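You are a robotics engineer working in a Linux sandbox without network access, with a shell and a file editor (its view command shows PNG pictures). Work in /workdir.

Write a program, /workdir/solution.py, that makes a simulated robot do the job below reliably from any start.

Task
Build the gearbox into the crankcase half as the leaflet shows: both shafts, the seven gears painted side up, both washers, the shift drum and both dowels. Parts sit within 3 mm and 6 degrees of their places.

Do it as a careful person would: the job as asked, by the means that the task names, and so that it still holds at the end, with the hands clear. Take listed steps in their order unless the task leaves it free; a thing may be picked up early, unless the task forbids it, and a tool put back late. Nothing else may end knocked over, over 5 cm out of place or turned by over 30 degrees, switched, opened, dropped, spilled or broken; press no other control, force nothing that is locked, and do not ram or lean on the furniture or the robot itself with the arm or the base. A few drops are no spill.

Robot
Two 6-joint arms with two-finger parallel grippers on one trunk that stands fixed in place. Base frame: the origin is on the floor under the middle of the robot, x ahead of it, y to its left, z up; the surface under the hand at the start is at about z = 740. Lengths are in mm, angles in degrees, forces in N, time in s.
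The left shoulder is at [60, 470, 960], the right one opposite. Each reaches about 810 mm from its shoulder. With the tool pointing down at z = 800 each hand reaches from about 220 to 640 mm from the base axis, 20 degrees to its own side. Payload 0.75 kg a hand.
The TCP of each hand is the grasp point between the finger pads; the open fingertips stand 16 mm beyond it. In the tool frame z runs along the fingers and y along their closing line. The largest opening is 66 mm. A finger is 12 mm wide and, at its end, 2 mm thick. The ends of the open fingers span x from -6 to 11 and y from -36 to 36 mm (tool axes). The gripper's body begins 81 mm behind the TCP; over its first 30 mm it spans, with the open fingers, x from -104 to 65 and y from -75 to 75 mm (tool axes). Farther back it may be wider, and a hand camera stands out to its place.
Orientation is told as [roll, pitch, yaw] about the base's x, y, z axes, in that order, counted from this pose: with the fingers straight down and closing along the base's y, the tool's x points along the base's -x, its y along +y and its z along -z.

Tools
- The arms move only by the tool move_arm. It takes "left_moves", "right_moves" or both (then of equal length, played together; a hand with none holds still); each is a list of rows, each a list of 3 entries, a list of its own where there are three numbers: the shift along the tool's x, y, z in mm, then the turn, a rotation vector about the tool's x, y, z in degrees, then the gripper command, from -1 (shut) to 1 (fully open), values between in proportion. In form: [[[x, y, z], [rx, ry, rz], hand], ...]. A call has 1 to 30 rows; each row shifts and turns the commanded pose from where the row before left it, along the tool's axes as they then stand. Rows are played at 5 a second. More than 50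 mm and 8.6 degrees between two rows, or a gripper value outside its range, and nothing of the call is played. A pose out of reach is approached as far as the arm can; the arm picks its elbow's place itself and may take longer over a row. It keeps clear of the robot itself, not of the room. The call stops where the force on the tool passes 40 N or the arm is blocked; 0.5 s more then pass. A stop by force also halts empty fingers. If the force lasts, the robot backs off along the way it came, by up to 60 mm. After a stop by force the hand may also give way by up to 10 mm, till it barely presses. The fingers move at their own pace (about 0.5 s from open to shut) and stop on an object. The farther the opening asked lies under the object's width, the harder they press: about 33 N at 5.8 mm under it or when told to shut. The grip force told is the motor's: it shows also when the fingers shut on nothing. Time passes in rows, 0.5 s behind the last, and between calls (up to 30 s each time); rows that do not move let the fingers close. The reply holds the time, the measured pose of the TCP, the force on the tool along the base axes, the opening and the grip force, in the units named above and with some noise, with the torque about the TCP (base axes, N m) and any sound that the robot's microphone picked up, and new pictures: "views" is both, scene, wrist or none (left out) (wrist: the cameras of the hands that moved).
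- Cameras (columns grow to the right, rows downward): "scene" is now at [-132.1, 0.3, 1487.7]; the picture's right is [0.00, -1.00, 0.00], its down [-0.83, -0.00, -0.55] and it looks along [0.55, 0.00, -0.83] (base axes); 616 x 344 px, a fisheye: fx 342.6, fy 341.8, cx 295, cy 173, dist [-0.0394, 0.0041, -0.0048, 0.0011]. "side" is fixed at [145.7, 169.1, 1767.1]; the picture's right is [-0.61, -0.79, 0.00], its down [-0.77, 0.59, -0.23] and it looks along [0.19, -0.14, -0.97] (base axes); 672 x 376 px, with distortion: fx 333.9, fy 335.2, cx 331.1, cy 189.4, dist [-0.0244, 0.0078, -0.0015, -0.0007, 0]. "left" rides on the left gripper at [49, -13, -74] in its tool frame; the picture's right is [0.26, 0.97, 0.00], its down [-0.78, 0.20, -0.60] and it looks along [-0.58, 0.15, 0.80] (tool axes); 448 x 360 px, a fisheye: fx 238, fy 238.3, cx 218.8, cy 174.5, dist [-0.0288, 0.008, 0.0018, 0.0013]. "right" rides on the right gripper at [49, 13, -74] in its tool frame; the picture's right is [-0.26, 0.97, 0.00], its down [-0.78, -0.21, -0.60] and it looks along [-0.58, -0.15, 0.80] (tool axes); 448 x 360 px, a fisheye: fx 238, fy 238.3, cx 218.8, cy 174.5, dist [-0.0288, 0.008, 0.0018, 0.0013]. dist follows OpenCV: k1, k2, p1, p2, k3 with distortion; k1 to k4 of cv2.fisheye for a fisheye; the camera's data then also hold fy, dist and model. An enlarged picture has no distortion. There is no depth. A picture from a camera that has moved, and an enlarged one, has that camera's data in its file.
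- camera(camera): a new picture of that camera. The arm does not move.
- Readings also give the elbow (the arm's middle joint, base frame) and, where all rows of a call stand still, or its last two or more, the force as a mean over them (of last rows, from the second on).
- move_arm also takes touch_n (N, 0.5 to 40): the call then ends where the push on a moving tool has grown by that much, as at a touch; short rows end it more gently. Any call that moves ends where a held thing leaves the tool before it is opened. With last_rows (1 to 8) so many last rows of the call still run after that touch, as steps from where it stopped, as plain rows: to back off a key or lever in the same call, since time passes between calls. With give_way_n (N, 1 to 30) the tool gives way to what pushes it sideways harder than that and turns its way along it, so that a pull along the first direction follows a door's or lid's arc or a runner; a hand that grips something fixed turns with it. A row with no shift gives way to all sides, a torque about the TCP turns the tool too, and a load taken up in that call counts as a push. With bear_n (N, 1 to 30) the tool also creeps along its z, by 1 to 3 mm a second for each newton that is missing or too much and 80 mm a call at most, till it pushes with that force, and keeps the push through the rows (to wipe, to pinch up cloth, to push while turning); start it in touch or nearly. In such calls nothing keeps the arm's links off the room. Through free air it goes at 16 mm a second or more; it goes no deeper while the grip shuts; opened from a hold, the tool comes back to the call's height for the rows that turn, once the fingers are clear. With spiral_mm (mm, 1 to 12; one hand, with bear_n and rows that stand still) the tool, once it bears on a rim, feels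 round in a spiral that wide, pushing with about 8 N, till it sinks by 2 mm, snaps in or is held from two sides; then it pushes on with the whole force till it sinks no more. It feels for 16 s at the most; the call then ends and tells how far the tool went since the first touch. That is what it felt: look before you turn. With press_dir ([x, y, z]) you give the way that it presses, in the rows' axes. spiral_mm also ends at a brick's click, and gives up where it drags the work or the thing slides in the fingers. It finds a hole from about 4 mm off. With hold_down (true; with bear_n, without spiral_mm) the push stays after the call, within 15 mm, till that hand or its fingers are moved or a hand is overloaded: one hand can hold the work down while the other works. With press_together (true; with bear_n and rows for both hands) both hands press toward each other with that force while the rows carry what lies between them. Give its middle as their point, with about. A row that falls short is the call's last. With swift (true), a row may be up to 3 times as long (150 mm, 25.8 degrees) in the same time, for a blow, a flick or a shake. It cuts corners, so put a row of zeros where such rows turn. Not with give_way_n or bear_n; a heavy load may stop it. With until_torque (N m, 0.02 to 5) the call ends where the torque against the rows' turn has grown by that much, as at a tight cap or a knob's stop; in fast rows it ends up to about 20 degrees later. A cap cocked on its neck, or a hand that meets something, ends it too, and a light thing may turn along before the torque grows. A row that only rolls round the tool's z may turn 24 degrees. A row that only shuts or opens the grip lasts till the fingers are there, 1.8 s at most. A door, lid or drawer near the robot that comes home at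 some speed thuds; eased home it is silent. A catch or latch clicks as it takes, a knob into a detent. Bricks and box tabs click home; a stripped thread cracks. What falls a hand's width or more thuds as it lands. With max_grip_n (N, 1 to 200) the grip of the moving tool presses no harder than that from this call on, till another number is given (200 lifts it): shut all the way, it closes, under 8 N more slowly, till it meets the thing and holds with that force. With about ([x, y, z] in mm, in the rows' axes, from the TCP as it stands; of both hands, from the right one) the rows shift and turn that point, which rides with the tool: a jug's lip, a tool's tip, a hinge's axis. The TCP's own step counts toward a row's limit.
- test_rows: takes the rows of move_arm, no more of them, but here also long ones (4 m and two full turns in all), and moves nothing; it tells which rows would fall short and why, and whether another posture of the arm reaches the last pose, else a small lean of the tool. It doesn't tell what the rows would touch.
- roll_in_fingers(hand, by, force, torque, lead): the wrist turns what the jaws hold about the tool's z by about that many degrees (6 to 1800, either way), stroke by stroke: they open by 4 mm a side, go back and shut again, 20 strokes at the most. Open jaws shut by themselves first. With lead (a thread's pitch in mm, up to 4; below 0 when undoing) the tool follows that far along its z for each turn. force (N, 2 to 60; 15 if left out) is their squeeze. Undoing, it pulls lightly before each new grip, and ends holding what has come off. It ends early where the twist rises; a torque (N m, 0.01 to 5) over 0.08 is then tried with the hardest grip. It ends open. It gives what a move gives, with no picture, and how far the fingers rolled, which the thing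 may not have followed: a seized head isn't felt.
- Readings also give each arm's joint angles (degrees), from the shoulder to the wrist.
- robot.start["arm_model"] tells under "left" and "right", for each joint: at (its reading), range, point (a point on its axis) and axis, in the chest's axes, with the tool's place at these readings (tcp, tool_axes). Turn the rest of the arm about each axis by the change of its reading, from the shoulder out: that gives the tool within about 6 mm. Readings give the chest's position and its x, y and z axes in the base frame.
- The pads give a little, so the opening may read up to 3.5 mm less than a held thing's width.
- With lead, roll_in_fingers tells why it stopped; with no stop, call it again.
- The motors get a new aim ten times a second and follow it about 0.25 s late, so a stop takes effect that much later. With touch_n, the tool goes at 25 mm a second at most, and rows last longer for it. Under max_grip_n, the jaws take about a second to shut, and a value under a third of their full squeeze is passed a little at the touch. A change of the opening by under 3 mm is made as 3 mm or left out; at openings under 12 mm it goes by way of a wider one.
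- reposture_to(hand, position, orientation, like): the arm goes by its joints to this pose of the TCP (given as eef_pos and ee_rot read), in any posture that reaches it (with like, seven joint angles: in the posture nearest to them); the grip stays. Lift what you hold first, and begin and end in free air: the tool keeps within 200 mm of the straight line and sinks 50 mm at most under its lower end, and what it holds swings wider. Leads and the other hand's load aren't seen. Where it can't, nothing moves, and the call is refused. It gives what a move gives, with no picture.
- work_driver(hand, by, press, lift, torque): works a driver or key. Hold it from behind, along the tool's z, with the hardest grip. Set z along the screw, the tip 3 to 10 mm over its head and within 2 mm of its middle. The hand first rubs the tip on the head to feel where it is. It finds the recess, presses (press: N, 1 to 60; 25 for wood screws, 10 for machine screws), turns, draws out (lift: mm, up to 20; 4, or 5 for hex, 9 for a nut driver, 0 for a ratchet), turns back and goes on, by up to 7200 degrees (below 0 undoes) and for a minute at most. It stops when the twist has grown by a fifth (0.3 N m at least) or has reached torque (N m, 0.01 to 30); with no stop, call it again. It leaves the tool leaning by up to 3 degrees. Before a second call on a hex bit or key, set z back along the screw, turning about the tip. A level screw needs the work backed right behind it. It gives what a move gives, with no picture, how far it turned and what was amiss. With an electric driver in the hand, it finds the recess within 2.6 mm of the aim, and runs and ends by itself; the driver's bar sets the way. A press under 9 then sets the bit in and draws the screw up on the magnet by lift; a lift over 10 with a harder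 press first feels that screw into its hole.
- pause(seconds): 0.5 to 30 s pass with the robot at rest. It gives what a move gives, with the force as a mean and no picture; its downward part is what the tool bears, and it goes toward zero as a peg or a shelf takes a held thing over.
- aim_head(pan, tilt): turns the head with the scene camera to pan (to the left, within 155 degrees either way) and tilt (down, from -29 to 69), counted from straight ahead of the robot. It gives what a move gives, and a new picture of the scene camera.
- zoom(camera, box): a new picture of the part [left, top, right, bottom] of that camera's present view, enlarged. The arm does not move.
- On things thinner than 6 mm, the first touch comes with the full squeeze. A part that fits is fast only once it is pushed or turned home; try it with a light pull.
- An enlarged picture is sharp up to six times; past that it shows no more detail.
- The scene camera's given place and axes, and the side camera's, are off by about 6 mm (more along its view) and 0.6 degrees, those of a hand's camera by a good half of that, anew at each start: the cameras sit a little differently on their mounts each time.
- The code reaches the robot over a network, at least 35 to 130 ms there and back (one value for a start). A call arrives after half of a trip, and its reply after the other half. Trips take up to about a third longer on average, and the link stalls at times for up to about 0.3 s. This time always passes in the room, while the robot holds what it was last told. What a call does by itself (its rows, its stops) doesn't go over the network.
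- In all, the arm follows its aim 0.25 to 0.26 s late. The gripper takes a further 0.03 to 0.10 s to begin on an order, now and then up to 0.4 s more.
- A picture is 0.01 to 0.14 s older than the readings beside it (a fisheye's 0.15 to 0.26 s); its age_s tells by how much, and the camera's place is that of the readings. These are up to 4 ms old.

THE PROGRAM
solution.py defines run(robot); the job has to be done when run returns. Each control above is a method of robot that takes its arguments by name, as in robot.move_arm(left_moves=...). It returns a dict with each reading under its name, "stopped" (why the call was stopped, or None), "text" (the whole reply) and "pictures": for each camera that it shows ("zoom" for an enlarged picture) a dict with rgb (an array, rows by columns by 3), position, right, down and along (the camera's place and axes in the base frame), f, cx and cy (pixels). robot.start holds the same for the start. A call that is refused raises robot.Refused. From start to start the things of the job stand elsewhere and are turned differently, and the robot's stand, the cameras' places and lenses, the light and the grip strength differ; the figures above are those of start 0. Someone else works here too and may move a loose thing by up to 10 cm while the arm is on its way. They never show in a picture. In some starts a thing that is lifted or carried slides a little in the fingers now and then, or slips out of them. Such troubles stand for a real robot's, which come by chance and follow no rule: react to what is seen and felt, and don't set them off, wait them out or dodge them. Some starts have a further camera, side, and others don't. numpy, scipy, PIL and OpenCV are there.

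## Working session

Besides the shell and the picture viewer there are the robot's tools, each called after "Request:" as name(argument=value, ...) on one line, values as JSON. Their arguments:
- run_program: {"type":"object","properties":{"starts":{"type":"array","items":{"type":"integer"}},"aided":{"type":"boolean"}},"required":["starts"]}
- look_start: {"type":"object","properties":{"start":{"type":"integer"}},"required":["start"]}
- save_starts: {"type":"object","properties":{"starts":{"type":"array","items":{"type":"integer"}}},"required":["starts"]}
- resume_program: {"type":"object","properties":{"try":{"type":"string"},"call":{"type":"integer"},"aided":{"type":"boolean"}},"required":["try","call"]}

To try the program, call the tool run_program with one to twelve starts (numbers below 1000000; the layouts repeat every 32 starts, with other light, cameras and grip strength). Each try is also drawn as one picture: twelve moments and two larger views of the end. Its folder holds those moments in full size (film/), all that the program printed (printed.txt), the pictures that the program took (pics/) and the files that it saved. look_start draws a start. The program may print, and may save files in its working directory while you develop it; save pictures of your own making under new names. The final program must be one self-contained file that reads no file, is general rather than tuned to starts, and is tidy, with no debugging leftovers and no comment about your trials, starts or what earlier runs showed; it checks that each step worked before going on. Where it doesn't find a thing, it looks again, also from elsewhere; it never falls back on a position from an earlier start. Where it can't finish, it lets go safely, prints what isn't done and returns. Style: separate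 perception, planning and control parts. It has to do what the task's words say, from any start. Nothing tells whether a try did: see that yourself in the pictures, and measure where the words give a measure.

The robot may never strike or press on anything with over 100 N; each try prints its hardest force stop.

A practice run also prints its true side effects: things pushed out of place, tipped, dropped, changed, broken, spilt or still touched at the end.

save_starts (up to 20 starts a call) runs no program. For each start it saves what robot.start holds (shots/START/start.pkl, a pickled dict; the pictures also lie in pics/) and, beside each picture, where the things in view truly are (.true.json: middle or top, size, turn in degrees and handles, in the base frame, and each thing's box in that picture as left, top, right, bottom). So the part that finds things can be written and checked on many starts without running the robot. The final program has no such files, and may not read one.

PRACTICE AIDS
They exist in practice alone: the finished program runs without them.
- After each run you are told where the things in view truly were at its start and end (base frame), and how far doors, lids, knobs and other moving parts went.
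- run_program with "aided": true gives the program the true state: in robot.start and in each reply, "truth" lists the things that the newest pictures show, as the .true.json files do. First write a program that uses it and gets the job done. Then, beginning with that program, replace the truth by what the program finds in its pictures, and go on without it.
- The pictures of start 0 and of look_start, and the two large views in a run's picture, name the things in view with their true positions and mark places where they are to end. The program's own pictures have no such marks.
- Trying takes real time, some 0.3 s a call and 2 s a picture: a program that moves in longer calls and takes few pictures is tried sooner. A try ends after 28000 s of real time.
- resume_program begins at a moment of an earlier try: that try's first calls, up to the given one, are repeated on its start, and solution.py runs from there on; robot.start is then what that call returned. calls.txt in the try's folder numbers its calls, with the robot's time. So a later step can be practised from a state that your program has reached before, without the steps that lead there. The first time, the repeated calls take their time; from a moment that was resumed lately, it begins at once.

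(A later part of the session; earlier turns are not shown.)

Request:
run_program(starts=[97,80,81,83,84,85,86,88,89,91,92,94])

```text
start 97: the program ran to its end; ended at 943 s after 636 calls; force stops 0; side effects: none; picture: runs/026_start97/film.png
truly, at the start (base frame, mm): main shaft middle [550.0, -255.0, 803.0], turned 90.0 degrees; countershaft middle [500.0, -305.0, 795.0], turned 90.0 degrees; red marked gear middle [462.0, 121.0, 748.0], turned -79.0 degrees; yellow marked gear middle [328.0, 109.0, 748.0], turned -32.0 degrees; green marked gear middle [370.0, 182.0, 748.0], turned 90.0 degrees; blue marked gear middle [309.0, 191.0, 748.0], turned -179.0 degrees; white marked gear middle [289.0, -84.0, 748.0], turned -163.0 degrees; orange marked gear middle [323.0, -148.0, 748.0], turned -132.0 degrees; purple marked gear middle [354.0, -46.0, 748.0], turned 154.0 degrees; thrust washer middle [330.0, -205.0, 741.0], turned 86.0 degrees; case dowel middle [400.0, -379.0, 750.0], turned -113.0 degrees; thrust washer middle [294.0, -334.0, 741.0], turned 77.0 degrees; case dowel middle [283.0, 27.0, 750.0], turned 176.0 degrees; shift drum middle [605.0, -339.0, 785.0], turned -180.0 degrees; yellow bullet plug middle [374.0, -436.0, 746.0], turned 0.0 degrees; red bullet plug middle [302.0, -436.0, 746.0], turned 0.0 degrees
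truly, at the end (base frame, mm): main shaft middle [465.0, -66.0, 825.0], turned 109.0 degrees; countershaft middle [465.0, -105.0, 817.0], turned 145.0 degrees; red marked gear middle [465.0, -105.0, 792.0], turned -24.0 degrees; yellow marked gear middle [466.0, -105.0, 808.0], turned -42.0 degrees; green marked gear middle [465.0, -105.0, 823.0], turned -171.0 degrees; blue marked gear middle [465.0, -105.0, 838.0], turned -58.0 degrees; white marked gear middle [465.0, -66.0, 807.0], turned 142.0 degrees; orange marked gear middle [465.0, -66.0, 822.0], turned -82.0 degrees; purple marked gear middle [465.0, -66.0, 837.0], turned -127.0 degrees; thrust washer middle [465.0, -66.0, 846.0], turned 96.0 degrees; case dowel middle [397.0, -177.0, 804.0], turned -85.0 degrees; thrust washer middle [465.0, -105.0, 846.0], turned 106.0 degrees; case dowel middle [404.0, 38.0, 804.0], turned 125.0 degrees; shift drum middle [503.0, -144.0, 813.0], turned 176.0 degrees; white bullet plug middle [338.0, -466.0, 746.0], turned 0.0 degrees; red bullet plug middle [302.0, -436.0, 746.0], turned 0.0 degrees
blue gear: it left the fingers
The gearbox is built.
calls 637 real 1242 cpu 166 MB 277

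start 80: the program ran to its end; ended at 893 s after 613 calls; force stops 0; side effects: none; picture: runs/026_start80/film.png
truly, at the start (base frame, mm): main shaft middle [550.0, -255.0, 803.0], turned 90.0 degrees; countershaft middle [500.0, -305.0, 795.0], turned 90.0 degrees; red marked gear middle [552.0, 123.0, 748.0], turned 91.0 degrees; yellow marked gear middle [440.0, 164.0, 748.0], turned 90.0 degrees; green marked gear middle [525.0, 193.0, 748.0], turned 5.0 degrees; blue marked gear middle [418.0, 99.0, 748.0], turned 1.0 degrees; white marked gear middle [295.0, 162.0, 748.0], turned -33.0 degrees; orange marked gear middle [309.0, 100.0, 748.0], turned 147.0 degrees; purple marked gear middle [322.0, -60.0, 748.0], turned 123.0 degrees; thrust washer middle [300.0, -251.0, 745.0], turned 86.0 degrees; case dowel middle [283.0, -135.0, 750.0], turned 148.0 degrees; thrust washer middle [347.0, -344.0, 741.0], turned 61.0 degrees; shift drum middle [350.0, -157.0, 785.0], turned -115.0 degrees; yellow bullet plug middle [374.0, -436.0, 746.0], turned 0.0 degrees; red bullet plug middle [302.0, -436.0, 746.0], turned 0.0 degrees; gearbox leaflet middle [700.0, -82.0, 873.0], turned -91.0 degrees
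truly, at the end (base frame, mm): main shaft middle [465.0, -66.0, 825.0], turned 106.0 degrees; countershaft middle [465.0, -105.0, 817.0], turned 154.0 degrees; red marked gear middle [465.0, -105.0, 792.0], turned 150.0 degrees; yellow marked gear middle [465.0, -105.0, 807.0], turned -172.0 degrees; green marked gear middle [464.0, -105.0, 823.0], turned 96.0 degrees; blue marked gear middle [465.0, -105.0, 838.0], turned 156.0 degrees; white marked gear middle [465.0, -66.0, 807.0], turned 140.0 degrees; orange marked gear middle [466.0, -66.0, 823.0], turned 161.0 degrees; purple marked gear middle [465.0, -66.0, 838.0], turned -151.0 degrees; thrust washer middle [465.0, -105.0, 846.0], turned 43.0 degrees; thrust washer middle [466.0, -66.0, 846.0], turned 64.0 degrees; case dowel middle [397.0, -177.0, 804.0], turned 2.0 degrees; shift drum middle [503.0, -144.0, 813.0], turned -155.0 degrees; white bullet plug middle [338.0, -466.0, 746.0], turned 0.0 degrees; red bullet plug middle [302.0, -436.0, 746.0], turned 0.0 degrees; yellow bullet plug middle [374.0, -436.0, 746.0], turned 0.0 degrees
The gearbox is built.
calls 614 real 1152 cpu 142 MB 272

start 81: the program ran to its end; ended at 921 s after 632 calls; force stops 0; side effects: none; picture: runs/026_start81/film.png
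truly, at the start (base frame, mm): main shaft middle [550.0, -155.0, 803.0], turned 90.0 degrees; countershaft middle [500.0, -205.0, 795.0], turned 90.0 degrees; red marked gear middle [556.0, 270.0, 748.0], turned 100.0 degrees; yellow marked gear middle [467.0, 284.0, 748.0], turned 93.0 degrees; green marked gear middle [351.0, 279.0, 748.0], turned -96.0 degrees; blue marked gear middle [323.0, 141.0, 748.0], turned -26.0 degrees; white marked gear middle [292.0, 209.0, 748.0], turned 165.0 degrees; orange marked gear middle [451.0, 216.0, 748.0], turned 167.0 degrees; purple marked gear middle [326.0, -53.0, 748.0], turned 58.0 degrees; thrust washer middle [343.0, -130.0, 741.0], turned 92.0 degrees; thrust washer middle [325.0, -249.0, 741.0], turned 84.0 degrees; case dowel middle [284.0, 44.0, 750.0], turned 60.0 degrees; shift drum middle [279.0, -183.0, 785.0], turned -144.0 degrees; red bullet plug middle [302.0, -336.0, 746.0], turned 0.0 degrees; yellow bullet plug middle [374.0, -336.0, 746.0], turned 0.0 degrees; white bullet plug middle [338.0, -366.0, 746.0], turned 0.0 degrees
truly, at the end (base frame, mm): main shaft middle [465.0, 34.0, 825.0], turned 170.0 degrees; countershaft middle [465.0, -5.0, 817.0], turned 124.0 degrees; red marked gear middle [465.0, -4.0, 792.0], turned 67.0 degrees; yellow marked gear middle [465.0, -5.0, 807.0], turned 73.0 degrees; green marked gear middle [465.0, -5.0, 823.0], turned 29.0 degrees; blue marked gear middle [465.0, -5.0, 838.0], turned -86.0 degrees; white marked gear middle [465.0, 34.0, 807.0], turned -179.0 degrees; orange marked gear middle [465.0, 34.0, 822.0], turned 161.0 degrees; purple marked gear middle [465.0, 34.0, 838.0], turned 8.0 degrees; thrust washer middle [465.0, -4.0, 846.0],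 turned 57.0 degrees; case dowel middle [397.0, -77.0, 804.0], turned -80.0 degrees; thrust washer middle [465.0, 33.0, 846.0], turned -147.0 degrees; case dowel middle [404.0, 138.0, 804.0], turned 80.0 degrees; shift drum middle [503.0, -44.0, 813.0], turned -138.0 degrees; white bullet plug middle [338.0, -366.0, 746.0], turned 0.0 degrees; red bullet plug middle [302.0, -336.0, 746.0], turned 0.0 degrees
red gear: it cannot be taken as planned
red gear: it cannot be taken as planned
main shaft's washer: it cannot be taken as planned
The gearbox is built.
calls 633 real 1187 cpu 147 MB 270

start 83: the program ran to its end; ended at 792 s after 538 calls; force stops 0; side effects: none; picture: runs/026_start83/film.png
truly, at the start (base frame, mm): main shaft middle [550.0, -205.0, 803.0], turned 90.0 degrees; countershaft middle [500.0, -255.0, 795.0], turned 90.0 degrees; red marked gear middle [595.0, 195.0, 748.0], turned 162.0 degrees; yellow marked gear middle [469.0, 203.0, 748.0], turned 32.0 degrees; green marked gear middle [394.0, 170.0, 748.0], turned -12.0 degrees; blue marked gear middle [363.0, 238.0, 748.0], turned 84.0 degrees; white marked gear middle [300.0, 36.0, 748.0], turned -30.0 degrees; orange marked gear middle [330.0, -146.0, 748.0], turned 62.0 degrees; purple marked gear middle [301.0, 138.0, 748.0], turned 60.0 degrees; thrust washer middle [336.0, -201.0, 748.0], turned 96.0 degrees; case dowel middle [307.0, -63.0, 750.0], turned -150.0 degrees; thrust washer middle [311.0, -258.0, 745.0], turned 111.0 degrees; shift drum middle [419.0, -334.0, 785.0], turned -168.0 degrees; red bullet plug middle [302.0, -386.0, 746.0], turned 0.0 degrees; yellow bullet plug middle [374.0, -386.0, 746.0], turned 0.0 degrees; white bullet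 plug middle [338.0, -416.0, 746.0], turned 0.0 degrees
truly, at the end (base frame, mm): main shaft middle [465.0, -16.0, 825.0], turned 108.0 degrees; countershaft middle [465.0, -55.0, 817.0], turned 149.0 degrees; red marked gear middle [465.0, -55.0, 792.0], turned 114.0 degrees; yellow marked gear middle [465.0, -55.0, 808.0], turned -43.0 degrees; green marked gear middle [465.0, -55.0, 823.0], turned 53.0 degrees; blue marked gear middle [465.0, -55.0, 838.0], turned -151.0 degrees; white marked gear middle [465.0, -16.0, 807.0], turned -12.0 degrees; orange marked gear middle [465.0, -16.0, 822.0], turned 88.0 degrees; purple marked gear middle [465.0, -16.0, 838.0], turned 0.0 degrees; thrust washer middle [465.0, -16.0, 846.0], turned 120.0 degrees; case dowel middle [404.0, 88.0, 804.0], turned -119.0 degrees; thrust washer middle [465.0, -55.0, 846.0], turned -75.0 degrees; case dowel middle [397.0, -127.0, 804.0], turned 175.0 degrees; shift drum middle [503.0, -94.0, 813.0], turned -77.0 degrees; white bullet plug middle [338.0, -416.0, 746.0], turned 0.0 degrees; red bullet plug middle [302.0, -386.0, 746.0], turned 0.0 degrees
The gearbox is built.
calls 539 real 1089 cpu 137 MB 276

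start 84: the program ran to its end; ended at 1258 s after 650 calls; force stops 0; side effects: none; picture: runs/026_start84/film.png
truly, at the start (base frame, mm): main shaft middle [550.0, -155.0, 803.0], turned 90.0 degrees; countershaft middle [500.0, -205.0, 795.0], turned 90.0 degrees; red marked gear middle [553.0, 275.0, 748.0], turned 87.0 degrees; yellow marked gear middle [477.0, 257.0, 748.0], turned 88.0 degrees; green marked gear middle [370.0, 243.0, 748.0], turned 87.0 degrees; blue marked gear middle [273.0, 169.0, 748.0], turned 32.0 degrees; white marked gear middle [333.0, 158.0, 748.0], turned -130.0 degrees; orange marked gear middle [338.0, -33.0, 748.0], turned 18.0 degrees; purple marked gear middle [268.0, 51.0, 748.0], turned -38.0 degrees; thrust washer middle [291.0, -115.0, 741.0], turned 67.0 degrees; case dowel middle [374.0, -284.0, 750.0], turned -9.0 degrees; thrust washer middle [325.0, -241.0, 741.0], turned 83.0 degrees; case dowel middle [282.0, -225.0, 750.0], turned -168.0 degrees; shift drum middle [579.0, -258.0, 785.0], turned -41.0 degrees; red bullet plug middle [302.0, -336.0, 746.0], turned 0.0 degrees; yellow bullet plug middle [374.0, -336.0, 746.0], turned 0.0 degrees
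truly, at the end (base frame, mm): main shaft middle [465.0, 34.0, 825.0], turned 166.0 degrees; countershaft middle [465.0, -5.0, 817.0], turned 129.0 degrees; red marked gear middle [465.0, -5.0, 792.0], turned 41.0 degrees; yellow marked gear middle [465.0, -5.0, 807.0], turned 38.0 degrees; green marked gear middle [465.0, -4.0, 823.0], turned -134.0 degrees; blue marked gear middle [465.0, -5.0, 838.0], turned 118.0 degrees; white marked gear middle [465.0, 34.0, 807.0], turned -154.0 degrees; orange marked gear middle [465.0, 34.0, 823.0], turned -41.0 degrees; purple marked gear middle [465.0, 34.0, 838.0], turned 8.0 degrees; thrust washer middle [478.0, 37.0, 854.0], turned 124.0 degrees; case dowel middle [374.0, -284.0, 750.0], turned -9.0 degrees; thrust washer middle [325.0, -241.0, 741.0], turned 83.0 degrees; case dowel middle [282.0, -225.0, 750.0], turned -168.0 degrees; shift drum middle [579.0, -258.0, 785.0], turned -41.0 degrees; white bullet plug middle [338.0, -366.0, 746.0], turned 0.0 degrees; red bullet plug middle [302.0, -336.0, 746.0], turned 0.0 degrees
green gear: it is not where it was seen
main shaft's washer: it cannot be made out in the fingers
main shaft's washer: it cannot be made out in the fingers
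main shaft's washer: it is not in its seat
main shaft's washer: it is nowhere to be seen
main shaft's washer: it is nowhere to be seen
Not fitted: main shaft's washer, countershaft's washer, shift drum, left dowel, right dowel
calls 651 real 1684 cpu 388 MB 514

start 85: the program ran to its end; ended at 895 s after 622 calls; force stops 0; side effects: none; picture: runs/026_start85/film.png
truly, at the start (base frame, mm): main shaft middle [600.0, -255.0, 803.0], turned 90.0 degrees; countershaft middle [550.0, -305.0, 795.0], turned 90.0 degrees; red marked gear middle [626.0, 156.0, 748.0], turned 110.0 degrees; yellow marked gear middle [535.0, 185.0, 748.0], turned 90.0 degrees; green marked gear middle [487.0, 120.0, 748.0], turned 90.0 degrees; blue marked gear middle [413.0, 141.0, 748.0], turned -58.0 degrees; white marked gear middle [373.0, 64.0, 748.0], turned -7.0 degrees; orange marked gear middle [360.0, -97.0, 748.0], turned 160.0 degrees; purple marked gear middle [373.0, -14.0, 748.0], turned -134.0 degrees; thrust washer middle [362.0, -249.0, 745.0], turned 98.0 degrees; case dowel middle [411.0, -387.0, 750.0], turned -172.0 degrees; thrust washer middle [372.0, -298.0, 748.0], turned 93.0 degrees; case dowel middle [585.0, -355.0, 750.0], turned 129.0 degrees; shift drum middle [360.0, -186.0, 785.0], turned -83.0 degrees; yellow bullet plug middle [424.0, -436.0, 746.0], turned 0.0 degrees; red bullet plug middle [352.0, -436.0, 746.0], turned 0.0 degrees
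truly, at the end (base frame, mm): main shaft middle [515.0, -66.0, 825.0], turned 102.0 degrees; countershaft middle [515.0, -105.0, 817.0], turned 151.0 degrees; red marked gear middle [515.0, -105.0, 792.0], turned 112.0 degrees; yellow marked gear middle [515.0, -105.0, 808.0], turned 120.0 degrees; green marked gear middle [515.0, -105.0, 823.0], turned 178.0 degrees; blue marked gear middle [515.0, -105.0, 838.0], turned -110.0 degrees; white marked gear middle [515.0, -66.0, 807.0], turned 23.0 degrees; orange marked gear middle [515.0, -66.0, 823.0], turned -90.0 degrees; purple marked gear middle [515.0, -66.0, 838.0], turned -98.0 degrees; thrust washer middle [515.0, -105.0, 846.0], turned -68.0 degrees; case dowel middle [454.0, 38.0, 804.0], turned 160.0 degrees; thrust washer middle [515.0, -66.0, 846.0], turned 178.0 degrees; case dowel middle [447.0, -177.0, 804.0], turned 107.0 degrees; shift drum middle [553.0, -144.0, 813.0], turned -138.0 degrees; red bullet plug middle [352.0, -436.0, 746.0], turned 0.0 degrees; white bullet plug middle [388.0, -466.0, 746.0], turned 0.0 degrees
The gearbox is built.
calls 623 real 1243 cpu 158 MB 287

start 86: the program ran to its end; ended at 1131 s after 529 calls; force stops 0; side effects: gb white on the floor; picture: runs/026_start86/film.png
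truly, at the start (base frame, mm): main shaft middle [600.0, -255.0, 803.0], turned 90.0 degrees; countershaft middle [550.0, -305.0, 795.0], turned 90.0 degrees; red marked gear middle [621.0, 157.0, 748.0], turned 107.0 degrees; yellow marked gear middle [527.0, 161.0, 748.0], turned 118.0 degrees; green marked gear middle [434.0, 192.0, 748.0], turned 130.0 degrees; blue marked gear middle [358.0, 159.0, 748.0], turned -115.0 degrees; white marked gear middle [320.0, -127.0, 748.0], turned -49.0 degrees; orange marked gear middle [379.0, -9.0, 748.0], turned 58.0 degrees; purple marked gear middle [398.0, -111.0, 748.0], turned -179.0 degrees; thrust washer middle [364.0, -209.0, 741.0], turned 120.0 degrees; case dowel middle [439.0, 139.0, 750.0], turned 65.0 degrees; thrust washer middle [363.0, -295.0, 746.0], turned 73.0 degrees; case dowel middle [441.0, -353.0, 750.0], turned 12.0 degrees; shift drum middle [371.0, -376.0, 785.0], turned 118.0 degrees; yellow bullet plug middle [424.0, -436.0, 746.0], turned 0.0 degrees; red bullet plug middle [352.0, -436.0, 746.0], turned 0.0 degrees
truly, at the end (base frame, mm): main shaft middle [515.0, -66.0, 825.0], turned 107.0 degrees; countershaft middle [515.0, -105.0, 817.0], turned 148.0 degrees; red marked gear middle [515.0, -105.0, 792.0], turned 92.0 degrees; yellow marked gear middle [515.0, -105.0, 808.0], turned 118.0 degrees; green marked gear middle [515.0, -105.0, 823.0], turned 156.0 degrees; blue marked gear middle [515.0, -105.0, 838.0], turned 156.0 degrees; white marked gear middle [916.0, -269.0, 14.0], turned -179.0 degrees; orange marked gear middle [379.0, -9.0, 748.0], turned 58.0 degrees; purple marked gear middle [398.0, -111.0, 748.0], turned -179.0 degrees; thrust washer middle [364.0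, -209.0, 741.0], turned 120.0 degrees; case dowel middle [439.0, 139.0, 750.0], turned 65.0 degrees; thrust washer middle [363.0, -295.0, 746.0], turned 73.0 degrees; case dowel middle [441.0, -353.0, 750.0], turned 12.0 degrees; shift drum middle [371.0, -376.0, 785.0], turned 118.0 degrees; red bullet plug middle [352.0, -436.0, 746.0], turned 0.0 degrees; white bullet plug middle [388.0, -466.0, 746.0], turned 0.0 degrees
white gear: it left the fingers
white gear: it is nowhere to be seen
white gear: it is nowhere to be seen
Not fitted: white gear, orange gear, purple gear, main shaft's washer, countershaft's washer, shift drum, left dowel, right dowel
calls 530 real 1615 cpu 466 MB 516

start 88: the program ran to its end; ended at 806 s after 534 calls; force stops 0; side effects: none; picture: runs/026_start88/film.png
truly, at the start (base frame, mm): main shaft middle [500.0, -205.0, 803.0], turned 90.0 degrees; countershaft middle [450.0, -255.0, 795.0], turned 90.0 degrees; red marked gear middle [506.0, 190.0, 748.0], turned 78.0 degrees; yellow marked gear middle [435.0, 235.0, 748.0], turned 90.0 degrees; green marked gear middle [412.0, 163.0, 748.0], turned 45.0 degrees; blue marked gear middle [297.0, 238.0, 748.0], turned 62.0 degrees; white marked gear middle [254.0, 173.0, 748.0], turned 63.0 degrees; orange marked gear middle [340.0, 142.0, 748.0], turned 79.0 degrees; purple marked gear middle [333.0, -320.0, 748.0], turned 104.0 degrees; thrust washer middle [234.0, -212.0, 741.0], turned 98.0 degrees; case dowel middle [353.0, -368.0, 750.0], turned 95.0 degrees; thrust washer middle [264.0, -113.0, 741.0], turned 91.0 degrees; case dowel middle [270.0, -157.0, 750.0], turned 58.0 degrees; shift drum middle [273.0, 79.0, 785.0], turned -95.0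 degrees; gearbox leaflet middle [673.0, -9.0, 873.0], turned -95.0 degrees; yellow bullet plug middle [324.0, -386.0, 746.0], turned 0.0 degrees
truly, at the end (base frame, mm): main shaft middle [415.0, -16.0, 825.0], turned 111.0 degrees; countershaft middle [415.0, -55.0, 817.0], turned 144.0 degrees; red marked gear middle [415.0, -55.0, 792.0], turned 43.0 degrees; yellow marked gear middle [415.0, -55.0, 807.0], turned 85.0 degrees; green marked gear middle [415.0, -55.0, 823.0], turned 39.0 degrees; blue marked gear middle [415.0, -55.0, 838.0], turned -159.0 degrees; white marked gear middle [415.0, -16.0, 807.0], turned 109.0 degrees; orange marked gear middle [415.0, -15.0, 823.0], turned 93.0 degrees; purple marked gear middle [415.0, -16.0, 838.0], turned 89.0 degrees; thrust washer middle [415.0, -55.0, 846.0], turned -11.0 degrees; case dowel middle [347.0, -127.0, 804.0], turned 131.0 degrees; thrust washer middle [415.0, -16.0, 846.0], turned 61.0 degrees; case dowel middle [354.0, 88.0, 804.0], turned 41.0 degrees; shift drum middle [453.0, -94.0, 813.0], turned -45.0 degrees; white bullet plug middle [288.0, -416.0, 746.0], turned 0.0 degrees; green bullet plug middle [360.0, -436.0, 746.0], turned 0.0 degrees
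purple gear: it is not where it was seen
The gearbox is built.
calls 535 real 1197 cpu 164 MB 281

start 89: the program ran to its end; ended at 915 s after 645 calls; force stops 0; side effects: none; picture: runs/026_start89/film.png
truly, at the start (base frame, mm): main shaft middle [600.0, -255.0, 803.0], turned 90.0 degrees; countershaft middle [550.0, -305.0, 795.0], turned 90.0 degrees; red marked gear middle [603.0, 137.0, 748.0], turned 89.0 degrees; yellow marked gear middle [428.0, 125.0, 748.0], turned -50.0 degrees; green marked gear middle [368.0, -107.0, 748.0], turned -177.0 degrees; blue marked gear middle [344.0, 51.0, 748.0], turned -96.0 degrees; white marked gear middle [393.0, 221.0, 748.0], turned -73.0 degrees; orange marked gear middle [595.0, 206.0, 748.0], turned 127.0 degrees; purple marked gear middle [327.0, -29.0, 748.0], turned 74.0 degrees; thrust washer middle [349.0, -249.0, 745.0], turned 73.0 degrees; case dowel middle [403.0, -173.0, 750.0], turned 14.0 degrees; thrust washer middle [334.0, -303.0, 741.0], turned 90.0 degrees; case dowel middle [366.0, -353.0, 750.0], turned -63.0 degrees; shift drum middle [361.0, -69.0, 757.0], turned -69.0 degrees; red bullet plug middle [352.0, -436.0, 746.0], turned 0.0 degrees; yellow bullet plug middle [424.0, -436.0, 746.0], turned 0.0 degrees
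truly, at the end (base frame, mm): main shaft middle [515.0, -66.0, 825.0], turned 112.0 degrees; countershaft middle [515.0, -105.0, 817.0], turned 160.0 degrees; red marked gear middle [515.0, -105.0, 792.0], turned 141.0 degrees; yellow marked gear middle [515.0, -105.0, 808.0], turned -55.0 degrees; green marked gear middle [515.0, -104.0, 823.0], turned 148.0 degrees; blue marked gear middle [515.0, -105.0, 838.0], turned -92.0 degrees; white marked gear middle [515.0, -66.0, 807.0], turned 4.0 degrees; orange marked gear middle [515.0, -66.0, 823.0], turned 123.0 degrees; purple marked gear middle [515.0, -66.0, 838.0], turned -140.0 degrees; thrust washer middle [515.0, -66.0, 846.0], turned -56.0 degrees; thrust washer middle [515.0, -104.0, 846.0], turned 160.0 degrees; case dowel middle [447.0, -177.0, 804.0], turned -43.0 degrees; shift drum middle [553.0, -144.0, 813.0], turned -113.0 degrees; red bullet plug middle [352.0, -436.0, 746.0], turned 0.0 degrees; white bullet plug middle [388.0, -466.0, 746.0], turned 0.0 degrees; yellow bullet plug middle [424.0, -436.0, 746.0], turned 0.0 degrees
The gearbox is built.
calls 646 real 1191 cpu 135 MB 278

start 91: the program ran to its end; ended at 1246 s after 678 calls; force stops 0; side effects: none; picture: runs/026_start91/film.png
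truly, at the start (base frame, mm): main shaft middle [500.0, -105.0, 803.0], turned 90.0 degrees; countershaft middle [450.0, -155.0, 795.0], turned 90.0 degrees; red marked gear middle [451.0, 357.0, 748.0], turned -155.0 degrees; yellow marked gear middle [529.0, 265.0, 748.0], turned 12.0 degrees; green marked gear middle [255.0, 54.0, 748.0], turned 121.0 degrees; blue marked gear middle [363.0, 330.0, 748.0], turned 67.0 degrees; white marked gear middle [280.0, 290.0, 748.0], turned -135.0 degrees; orange marked gear middle [282.0, 222.0, 748.0], turned -123.0 degrees; purple marked gear middle [355.0, 263.0, 748.0], turned -51.0 degrees; thrust washer middle [256.0, -50.0, 741.0], turned 105.0 degrees; case dowel middle [274.0, 134.0, 750.0], turned -50.0 degrees; thrust washer middle [266.0, -143.0, 746.0], turned 85.0 degrees; case dowel middle [371.0, -205.0, 750.0], turned -159.0 degrees; shift drum middle [297.0, -225.0, 785.0], turned 118.0 degrees; yellow bullet plug middle [324.0, -286.0, 746.0], turned 0.0 degrees; red bullet plug middle [252.0, -286.0, 746.0], turned 0.0 degrees
truly, at the end (base frame, mm): main shaft middle [415.0, 84.0, 825.0], turned 33.0 degrees; countershaft middle [415.0, 45.0, 817.0], turned 114.0 degrees; red marked gear middle [415.0, 45.0, 792.0], turned -60.0 degrees; yellow marked gear middle [415.0, 45.0, 807.0], turned -63.0 degrees; green marked gear middle [415.0, 46.0, 823.0], turned 41.0 degrees; blue marked gear middle [415.0, 45.0, 838.0], turned 57.0 degrees; white marked gear middle [415.0, 84.0, 807.0], turned 175.0 degrees; orange marked gear middle [414.0, 84.0, 823.0], turned -158.0 degrees; purple marked gear middle [415.0, 84.0, 838.0], turned -55.0 degrees; thrust washer middle [415.0, 84.0, 846.0],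 turned -145.0 degrees; case dowel middle [274.0, 134.0, 750.0], turned -50.0 degrees; thrust washer middle [369.0, -9.0, 781.0], turned -42.0 degrees; case dowel middle [371.0, -205.0, 750.0], turned -159.0 degrees; shift drum middle [297.0, -225.0, 785.0], turned 118.0 degrees; white bullet plug middle [288.0, -316.0, 746.0], turned 0.0 degrees; green bullet plug middle [360.0, -336.0, 746.0], turned 0.0 degrees
main shaft's washer: the fingers did not close on it
countershaft's washer: it left the fingers
countershaft's washer: there is no way to take it
countershaft's washer: there is no way to take it
countershaft's washer: there is no way to take it
countershaft's washer: there is no way to take it
countershaft's washer: it is nowhere to be seen
Not fitted: countershaft's washer, shift drum, left dowel, right dowel
calls 679 real 1690 cpu 380 MB 554

start 92: the program ran to its end; ended at 862 s after 555 calls; force stops 0; side effects: none; picture: runs/026_start92/film.png
truly, at the start (base frame, mm): main shaft middle [500.0, -155.0, 803.0], turned 90.0 degrees; countershaft middle [450.0, -205.0, 795.0], turned 90.0 degrees; red marked gear middle [486.0, 207.0, 748.0], turned -153.0 degrees; yellow marked gear middle [387.0, 234.0, 748.0], turned 89.0 degrees; green marked gear middle [404.0, 309.0, 748.0], turned 96.0 degrees; blue marked gear middle [278.0, 237.0, 748.0], turned 50.0 degrees; white marked gear middle [230.0, 159.0, 748.0], turned -37.0 degrees; orange marked gear middle [246.0, 6.0, 748.0], turned -109.0 degrees; purple marked gear middle [229.0, -65.0, 748.0], turned -44.0 degrees; thrust washer middle [244.0, -131.0, 741.0], turned 87.0 degrees; case dowel middle [556.0, 73.0, 750.0], turned -87.0 degrees; thrust washer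 middle [245.0, -215.0, 741.0], turned 122.0 degrees; case dowel middle [287.0, 83.0, 750.0], turned 1.0 degrees; shift drum middle [308.0, -74.0, 785.0], turned 177.0 degrees; yellow bullet plug middle [324.0, -336.0, 746.0], turned 0.0 degrees; red bullet plug middle [252.0, -336.0, 746.0], turned 0.0 degrees
truly, at the end (base frame, mm): main shaft middle [415.0, 34.0, 825.0], turned 110.0 degrees; countershaft middle [415.0, -5.0, 817.0], turned 141.0 degrees; red marked gear middle [415.0, -5.0, 792.0], turned -114.0 degrees; yellow marked gear middle [415.0, -5.0, 807.0], turned -111.0 degrees; green marked gear middle [415.0, -5.0, 823.0], turned 37.0 degrees; blue marked gear middle [415.0, -5.0, 838.0], turned -20.0 degrees; white marked gear middle [415.0, 34.0, 807.0], turned 49.0 degrees; orange marked gear middle [415.0, 34.0, 823.0], turned -29.0 degrees; purple marked gear middle [415.0, 34.0, 838.0], turned 67.0 degrees; thrust washer middle [415.0, 34.0, 846.0], turned -29.0 degrees; case dowel middle [347.0, -77.0, 804.0], turned -91.0 degrees; thrust washer middle [415.0, -5.0, 846.0], turned -12.0 degrees; case dowel middle [354.0, 138.0, 804.0], turned -19.0 degrees; shift drum middle [453.0, -44.0, 813.0], turned -102.0 degrees; white bullet plug middle [288.0, -366.0, 746.0], turned 0.0 degrees; green bullet plug middle [360.0, -386.0, 746.0], turned 0.0 degrees
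The gearbox is built.
calls 556 real 1233 cpu 170 MB 267

start 94: the program ran to its end; ended at 855 s after 578 calls; force stops 0; side effects: none; picture: runs/026_start94/film.png
truly, at the start (base frame, mm): main shaft middle [550.0, -255.0, 803.0], turned 90.0 degrees; countershaft middle [500.0, -305.0, 795.0], turned 90.0 degrees; red marked gear middle [574.0, 117.0, 748.0], turned 95.0 degrees; yellow marked gear middle [311.0, 153.0, 748.0], turned 77.0 degrees; green marked gear middle [314.0, 52.0, 748.0], turned 160.0 degrees; blue marked gear middle [472.0, 190.0, 748.0], turned -94.0 degrees; white marked gear middle [378.0, 117.0, 748.0], turned 78.0 degrees; orange marked gear middle [297.0, -103.0, 748.0], turned -139.0 degrees; purple marked gear middle [300.0, -25.0, 748.0], turned -35.0 degrees; thrust washer middle [312.0, -174.0, 741.0], turned 99.0 degrees; case dowel middle [333.0, -391.0, 750.0], turned -25.0 degrees; thrust washer middle [304.0, -327.0, 741.0], turned 59.0 degrees; case dowel middle [353.0, -24.0, 750.0], turned -91.0 degrees; shift drum middle [280.0, -232.0, 785.0], turned 21.0 degrees; red bullet plug middle [302.0, -436.0, 746.0], turned 0.0 degrees; yellow bullet plug middle [374.0, -436.0, 746.0], turned 0.0 degrees
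truly, at the end (base frame, mm): main shaft middle [465.0, -66.0, 825.0], turned 109.0 degrees; countershaft middle [465.0, -105.0, 817.0], turned 155.0 degrees; red marked gear middle [465.0, -105.0, 792.0], turned 95.0 degrees; yellow marked gear middle [465.0, -105.0, 807.0], turned 53.0 degrees; green marked gear middle [465.0, -105.0, 823.0], turned 171.0 degrees; blue marked gear middle [465.0, -105.0, 838.0], turned -38.0 degrees; white marked gear middle [465.0, -66.0, 807.0], turned 139.0 degrees; orange marked gear middle [465.0, -66.0, 823.0], turned -119.0 degrees; purple marked gear middle [465.0, -66.0, 838.0], turned -15.0 degrees; thrust washer middle [465.0, -104.0, 846.0], turned -105.0 degrees; case dowel middle [397.0, -177.0, 804.0], turned -65.0 degrees; thrust washer middle [464.0, -66.0, 846.0], turned 74.0 degrees; case dowel middle [404.0, 38.0, 804.0], turned -131.0 degrees; shift drum middle [503.0, -144.0, 813.0], turned -30.0 degrees; white bullet plug middle [338.0, -466.0, 746.0], turned 0.0 degrees; red bullet plug middle [302.0, -436.0, 746.0], turned 0.0 degrees
The gearbox is built.
calls 579 real 1137 cpu 146 MB 276
```

```bash
cd /workdir; ls; ls src dev; wc -l src/*; ls runs | tail -15; python3 dev/ent.py 026 | tail -20
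```

```text
__pycache__
dev
pics
runs
shots
solution.py
src
src_old1
src_old2
src_old3
src_old4
src_old5
src_old6
src_old7
src_old8
start0
view
dev:
ba.py
base.py
boot.pkl
calls.py
ch1.py
d1.py
d2.py
d3.py
d4.py
d5.py
dd.py
drop1.py
drop2.py
e1.py
e2.py
e3.py
ent.py
ent2.py
ent3.py
ent4.py
ent5.py
ent6.py
exp1.py
exp10.py
exp2.py
exp3.py
exp4.py
exp5.py
exp5b.py
exp6.py
exp7.py
exp8.py
exp9.py
f1.py
f10.py
f2.py
f3.py
f4.py
f5.py
f6.py
f7.py
f8.py
f9.py
fd.py
final.py
fits.py
g1.py
g2.py
h1.py
h10.py
h11.py
h12.py
h13.py
h2.py
h3.py
h4.py
h5.py
h6.py
h7.py
h8.py
h9.py
held.pkl
j1.py
j10.py
j2.py
j3.py
j4.py
j5.py
j6.py
j7.py
j8.py
j9.py
kin.py
layouts.py
leaf.pkl
leaf.py
m1.py
map.py
mk.sh
mont.py
mt.py
off.py
p1.py
p10.py
p2.py
p3.py
p4.py
p5.py
p6.py
p7.py
p8.py
p9.py
pics.py
q1.py
q2.py
q3.py
q4.py
q5.py
rec.py
replay.py
rows.py
s1.py
s2.py
slips.py
st.py
st2.py
st3.py
st4.py
steps.pkl
sub.py
t.sh
t1.py
t10.py
t11.py
t12.py
t13.py
t14.py
t2.py
t3.py
t4.py
t5.py
t6.py
t7.py
t8.py
t9.py
truths.py
vis0.py
xbase.py

src:
00_head.py
10_geometry.py
20_models.py
22_parts.py
24_bench.py
30_perception.py
32_partfit.py
34_finder.py
40_planning.py
50_control.py
60_job.py
    18 src/00_head.py
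   164 src/10_geometry.py
    88 src/20_models.py
   357 src/22_parts.py
   105 src/24_bench.py
   346 src/30_perception.py
    86 src/32_partfit.py
   279 src/34_finder.py
   400 src/40_planning.py
   230 src/50_control.py
   529 src/60_job.py
  2602 total
025_start77
025_start78
025_start79
026_start80
026_start81
026_start83
026_start84
026_start85
026_start86
026_start88
026_start89
026_start91
026_start92
026_start94
026_start97
shaft 12 blocked 0 over mouth [0.33 0.83] entered [0.95 1.76]
countershaft 14 blocked 2 over mouth [0.24 0.45] entered [1.42 2.12]
    026_start97 110 right [ 0.   0.1 -3.4] 9.0 [-0.8 -0.5 -0.8]  olding it does not find its way in
    026_start97 124 right [ 0.   0.5 -3.9] 9.0 [-1.1 -0.7 -0.7]  olding it does not find its way in
gear 81 blocked 0 over mouth [0.53 0.83] entered [0.85 1.78]
washer 20 blocked 0 over mouth [0.39 0.55] entered [0.79 1.42]
drum 14 blocked 5 over mouth [0.39 0.48] entered [0.76 1.72]
    026_start88 449 right [ 0.1  0.2 -3.3] 9.0 [-0.8 -0.3 -0.9]  olding it does not find its way in
    026_start89 564 right [-0.1  0.4 -3.9] 9.0 [-0.2 -0.3 -0.5]  olding it does not find its way in
    026_start92 438 right [-0.2  0.3 -5.4] 9.0 [-0.1 -1.6 -1. ]  olding it does not find its way in
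    026_start92 455 right [-0.3  0.2 -3.9] 9.0 [-1.6 -0.9 -1.4]  olding it does not find its way in
    026_start92 466 right [-0.2 -0.1 -4.6] 9.0 [-0.2 -0.2 -1.1]  olding it does not find its way in
dowel 20 blocked 1 over mouth [0.36 0.48] entered [1.05 1.96]
    026_start94 519 left [-0.1  0.3 -5.7] 9.0 [-2.   3.  -1.6]  olding it does not find its way in
```

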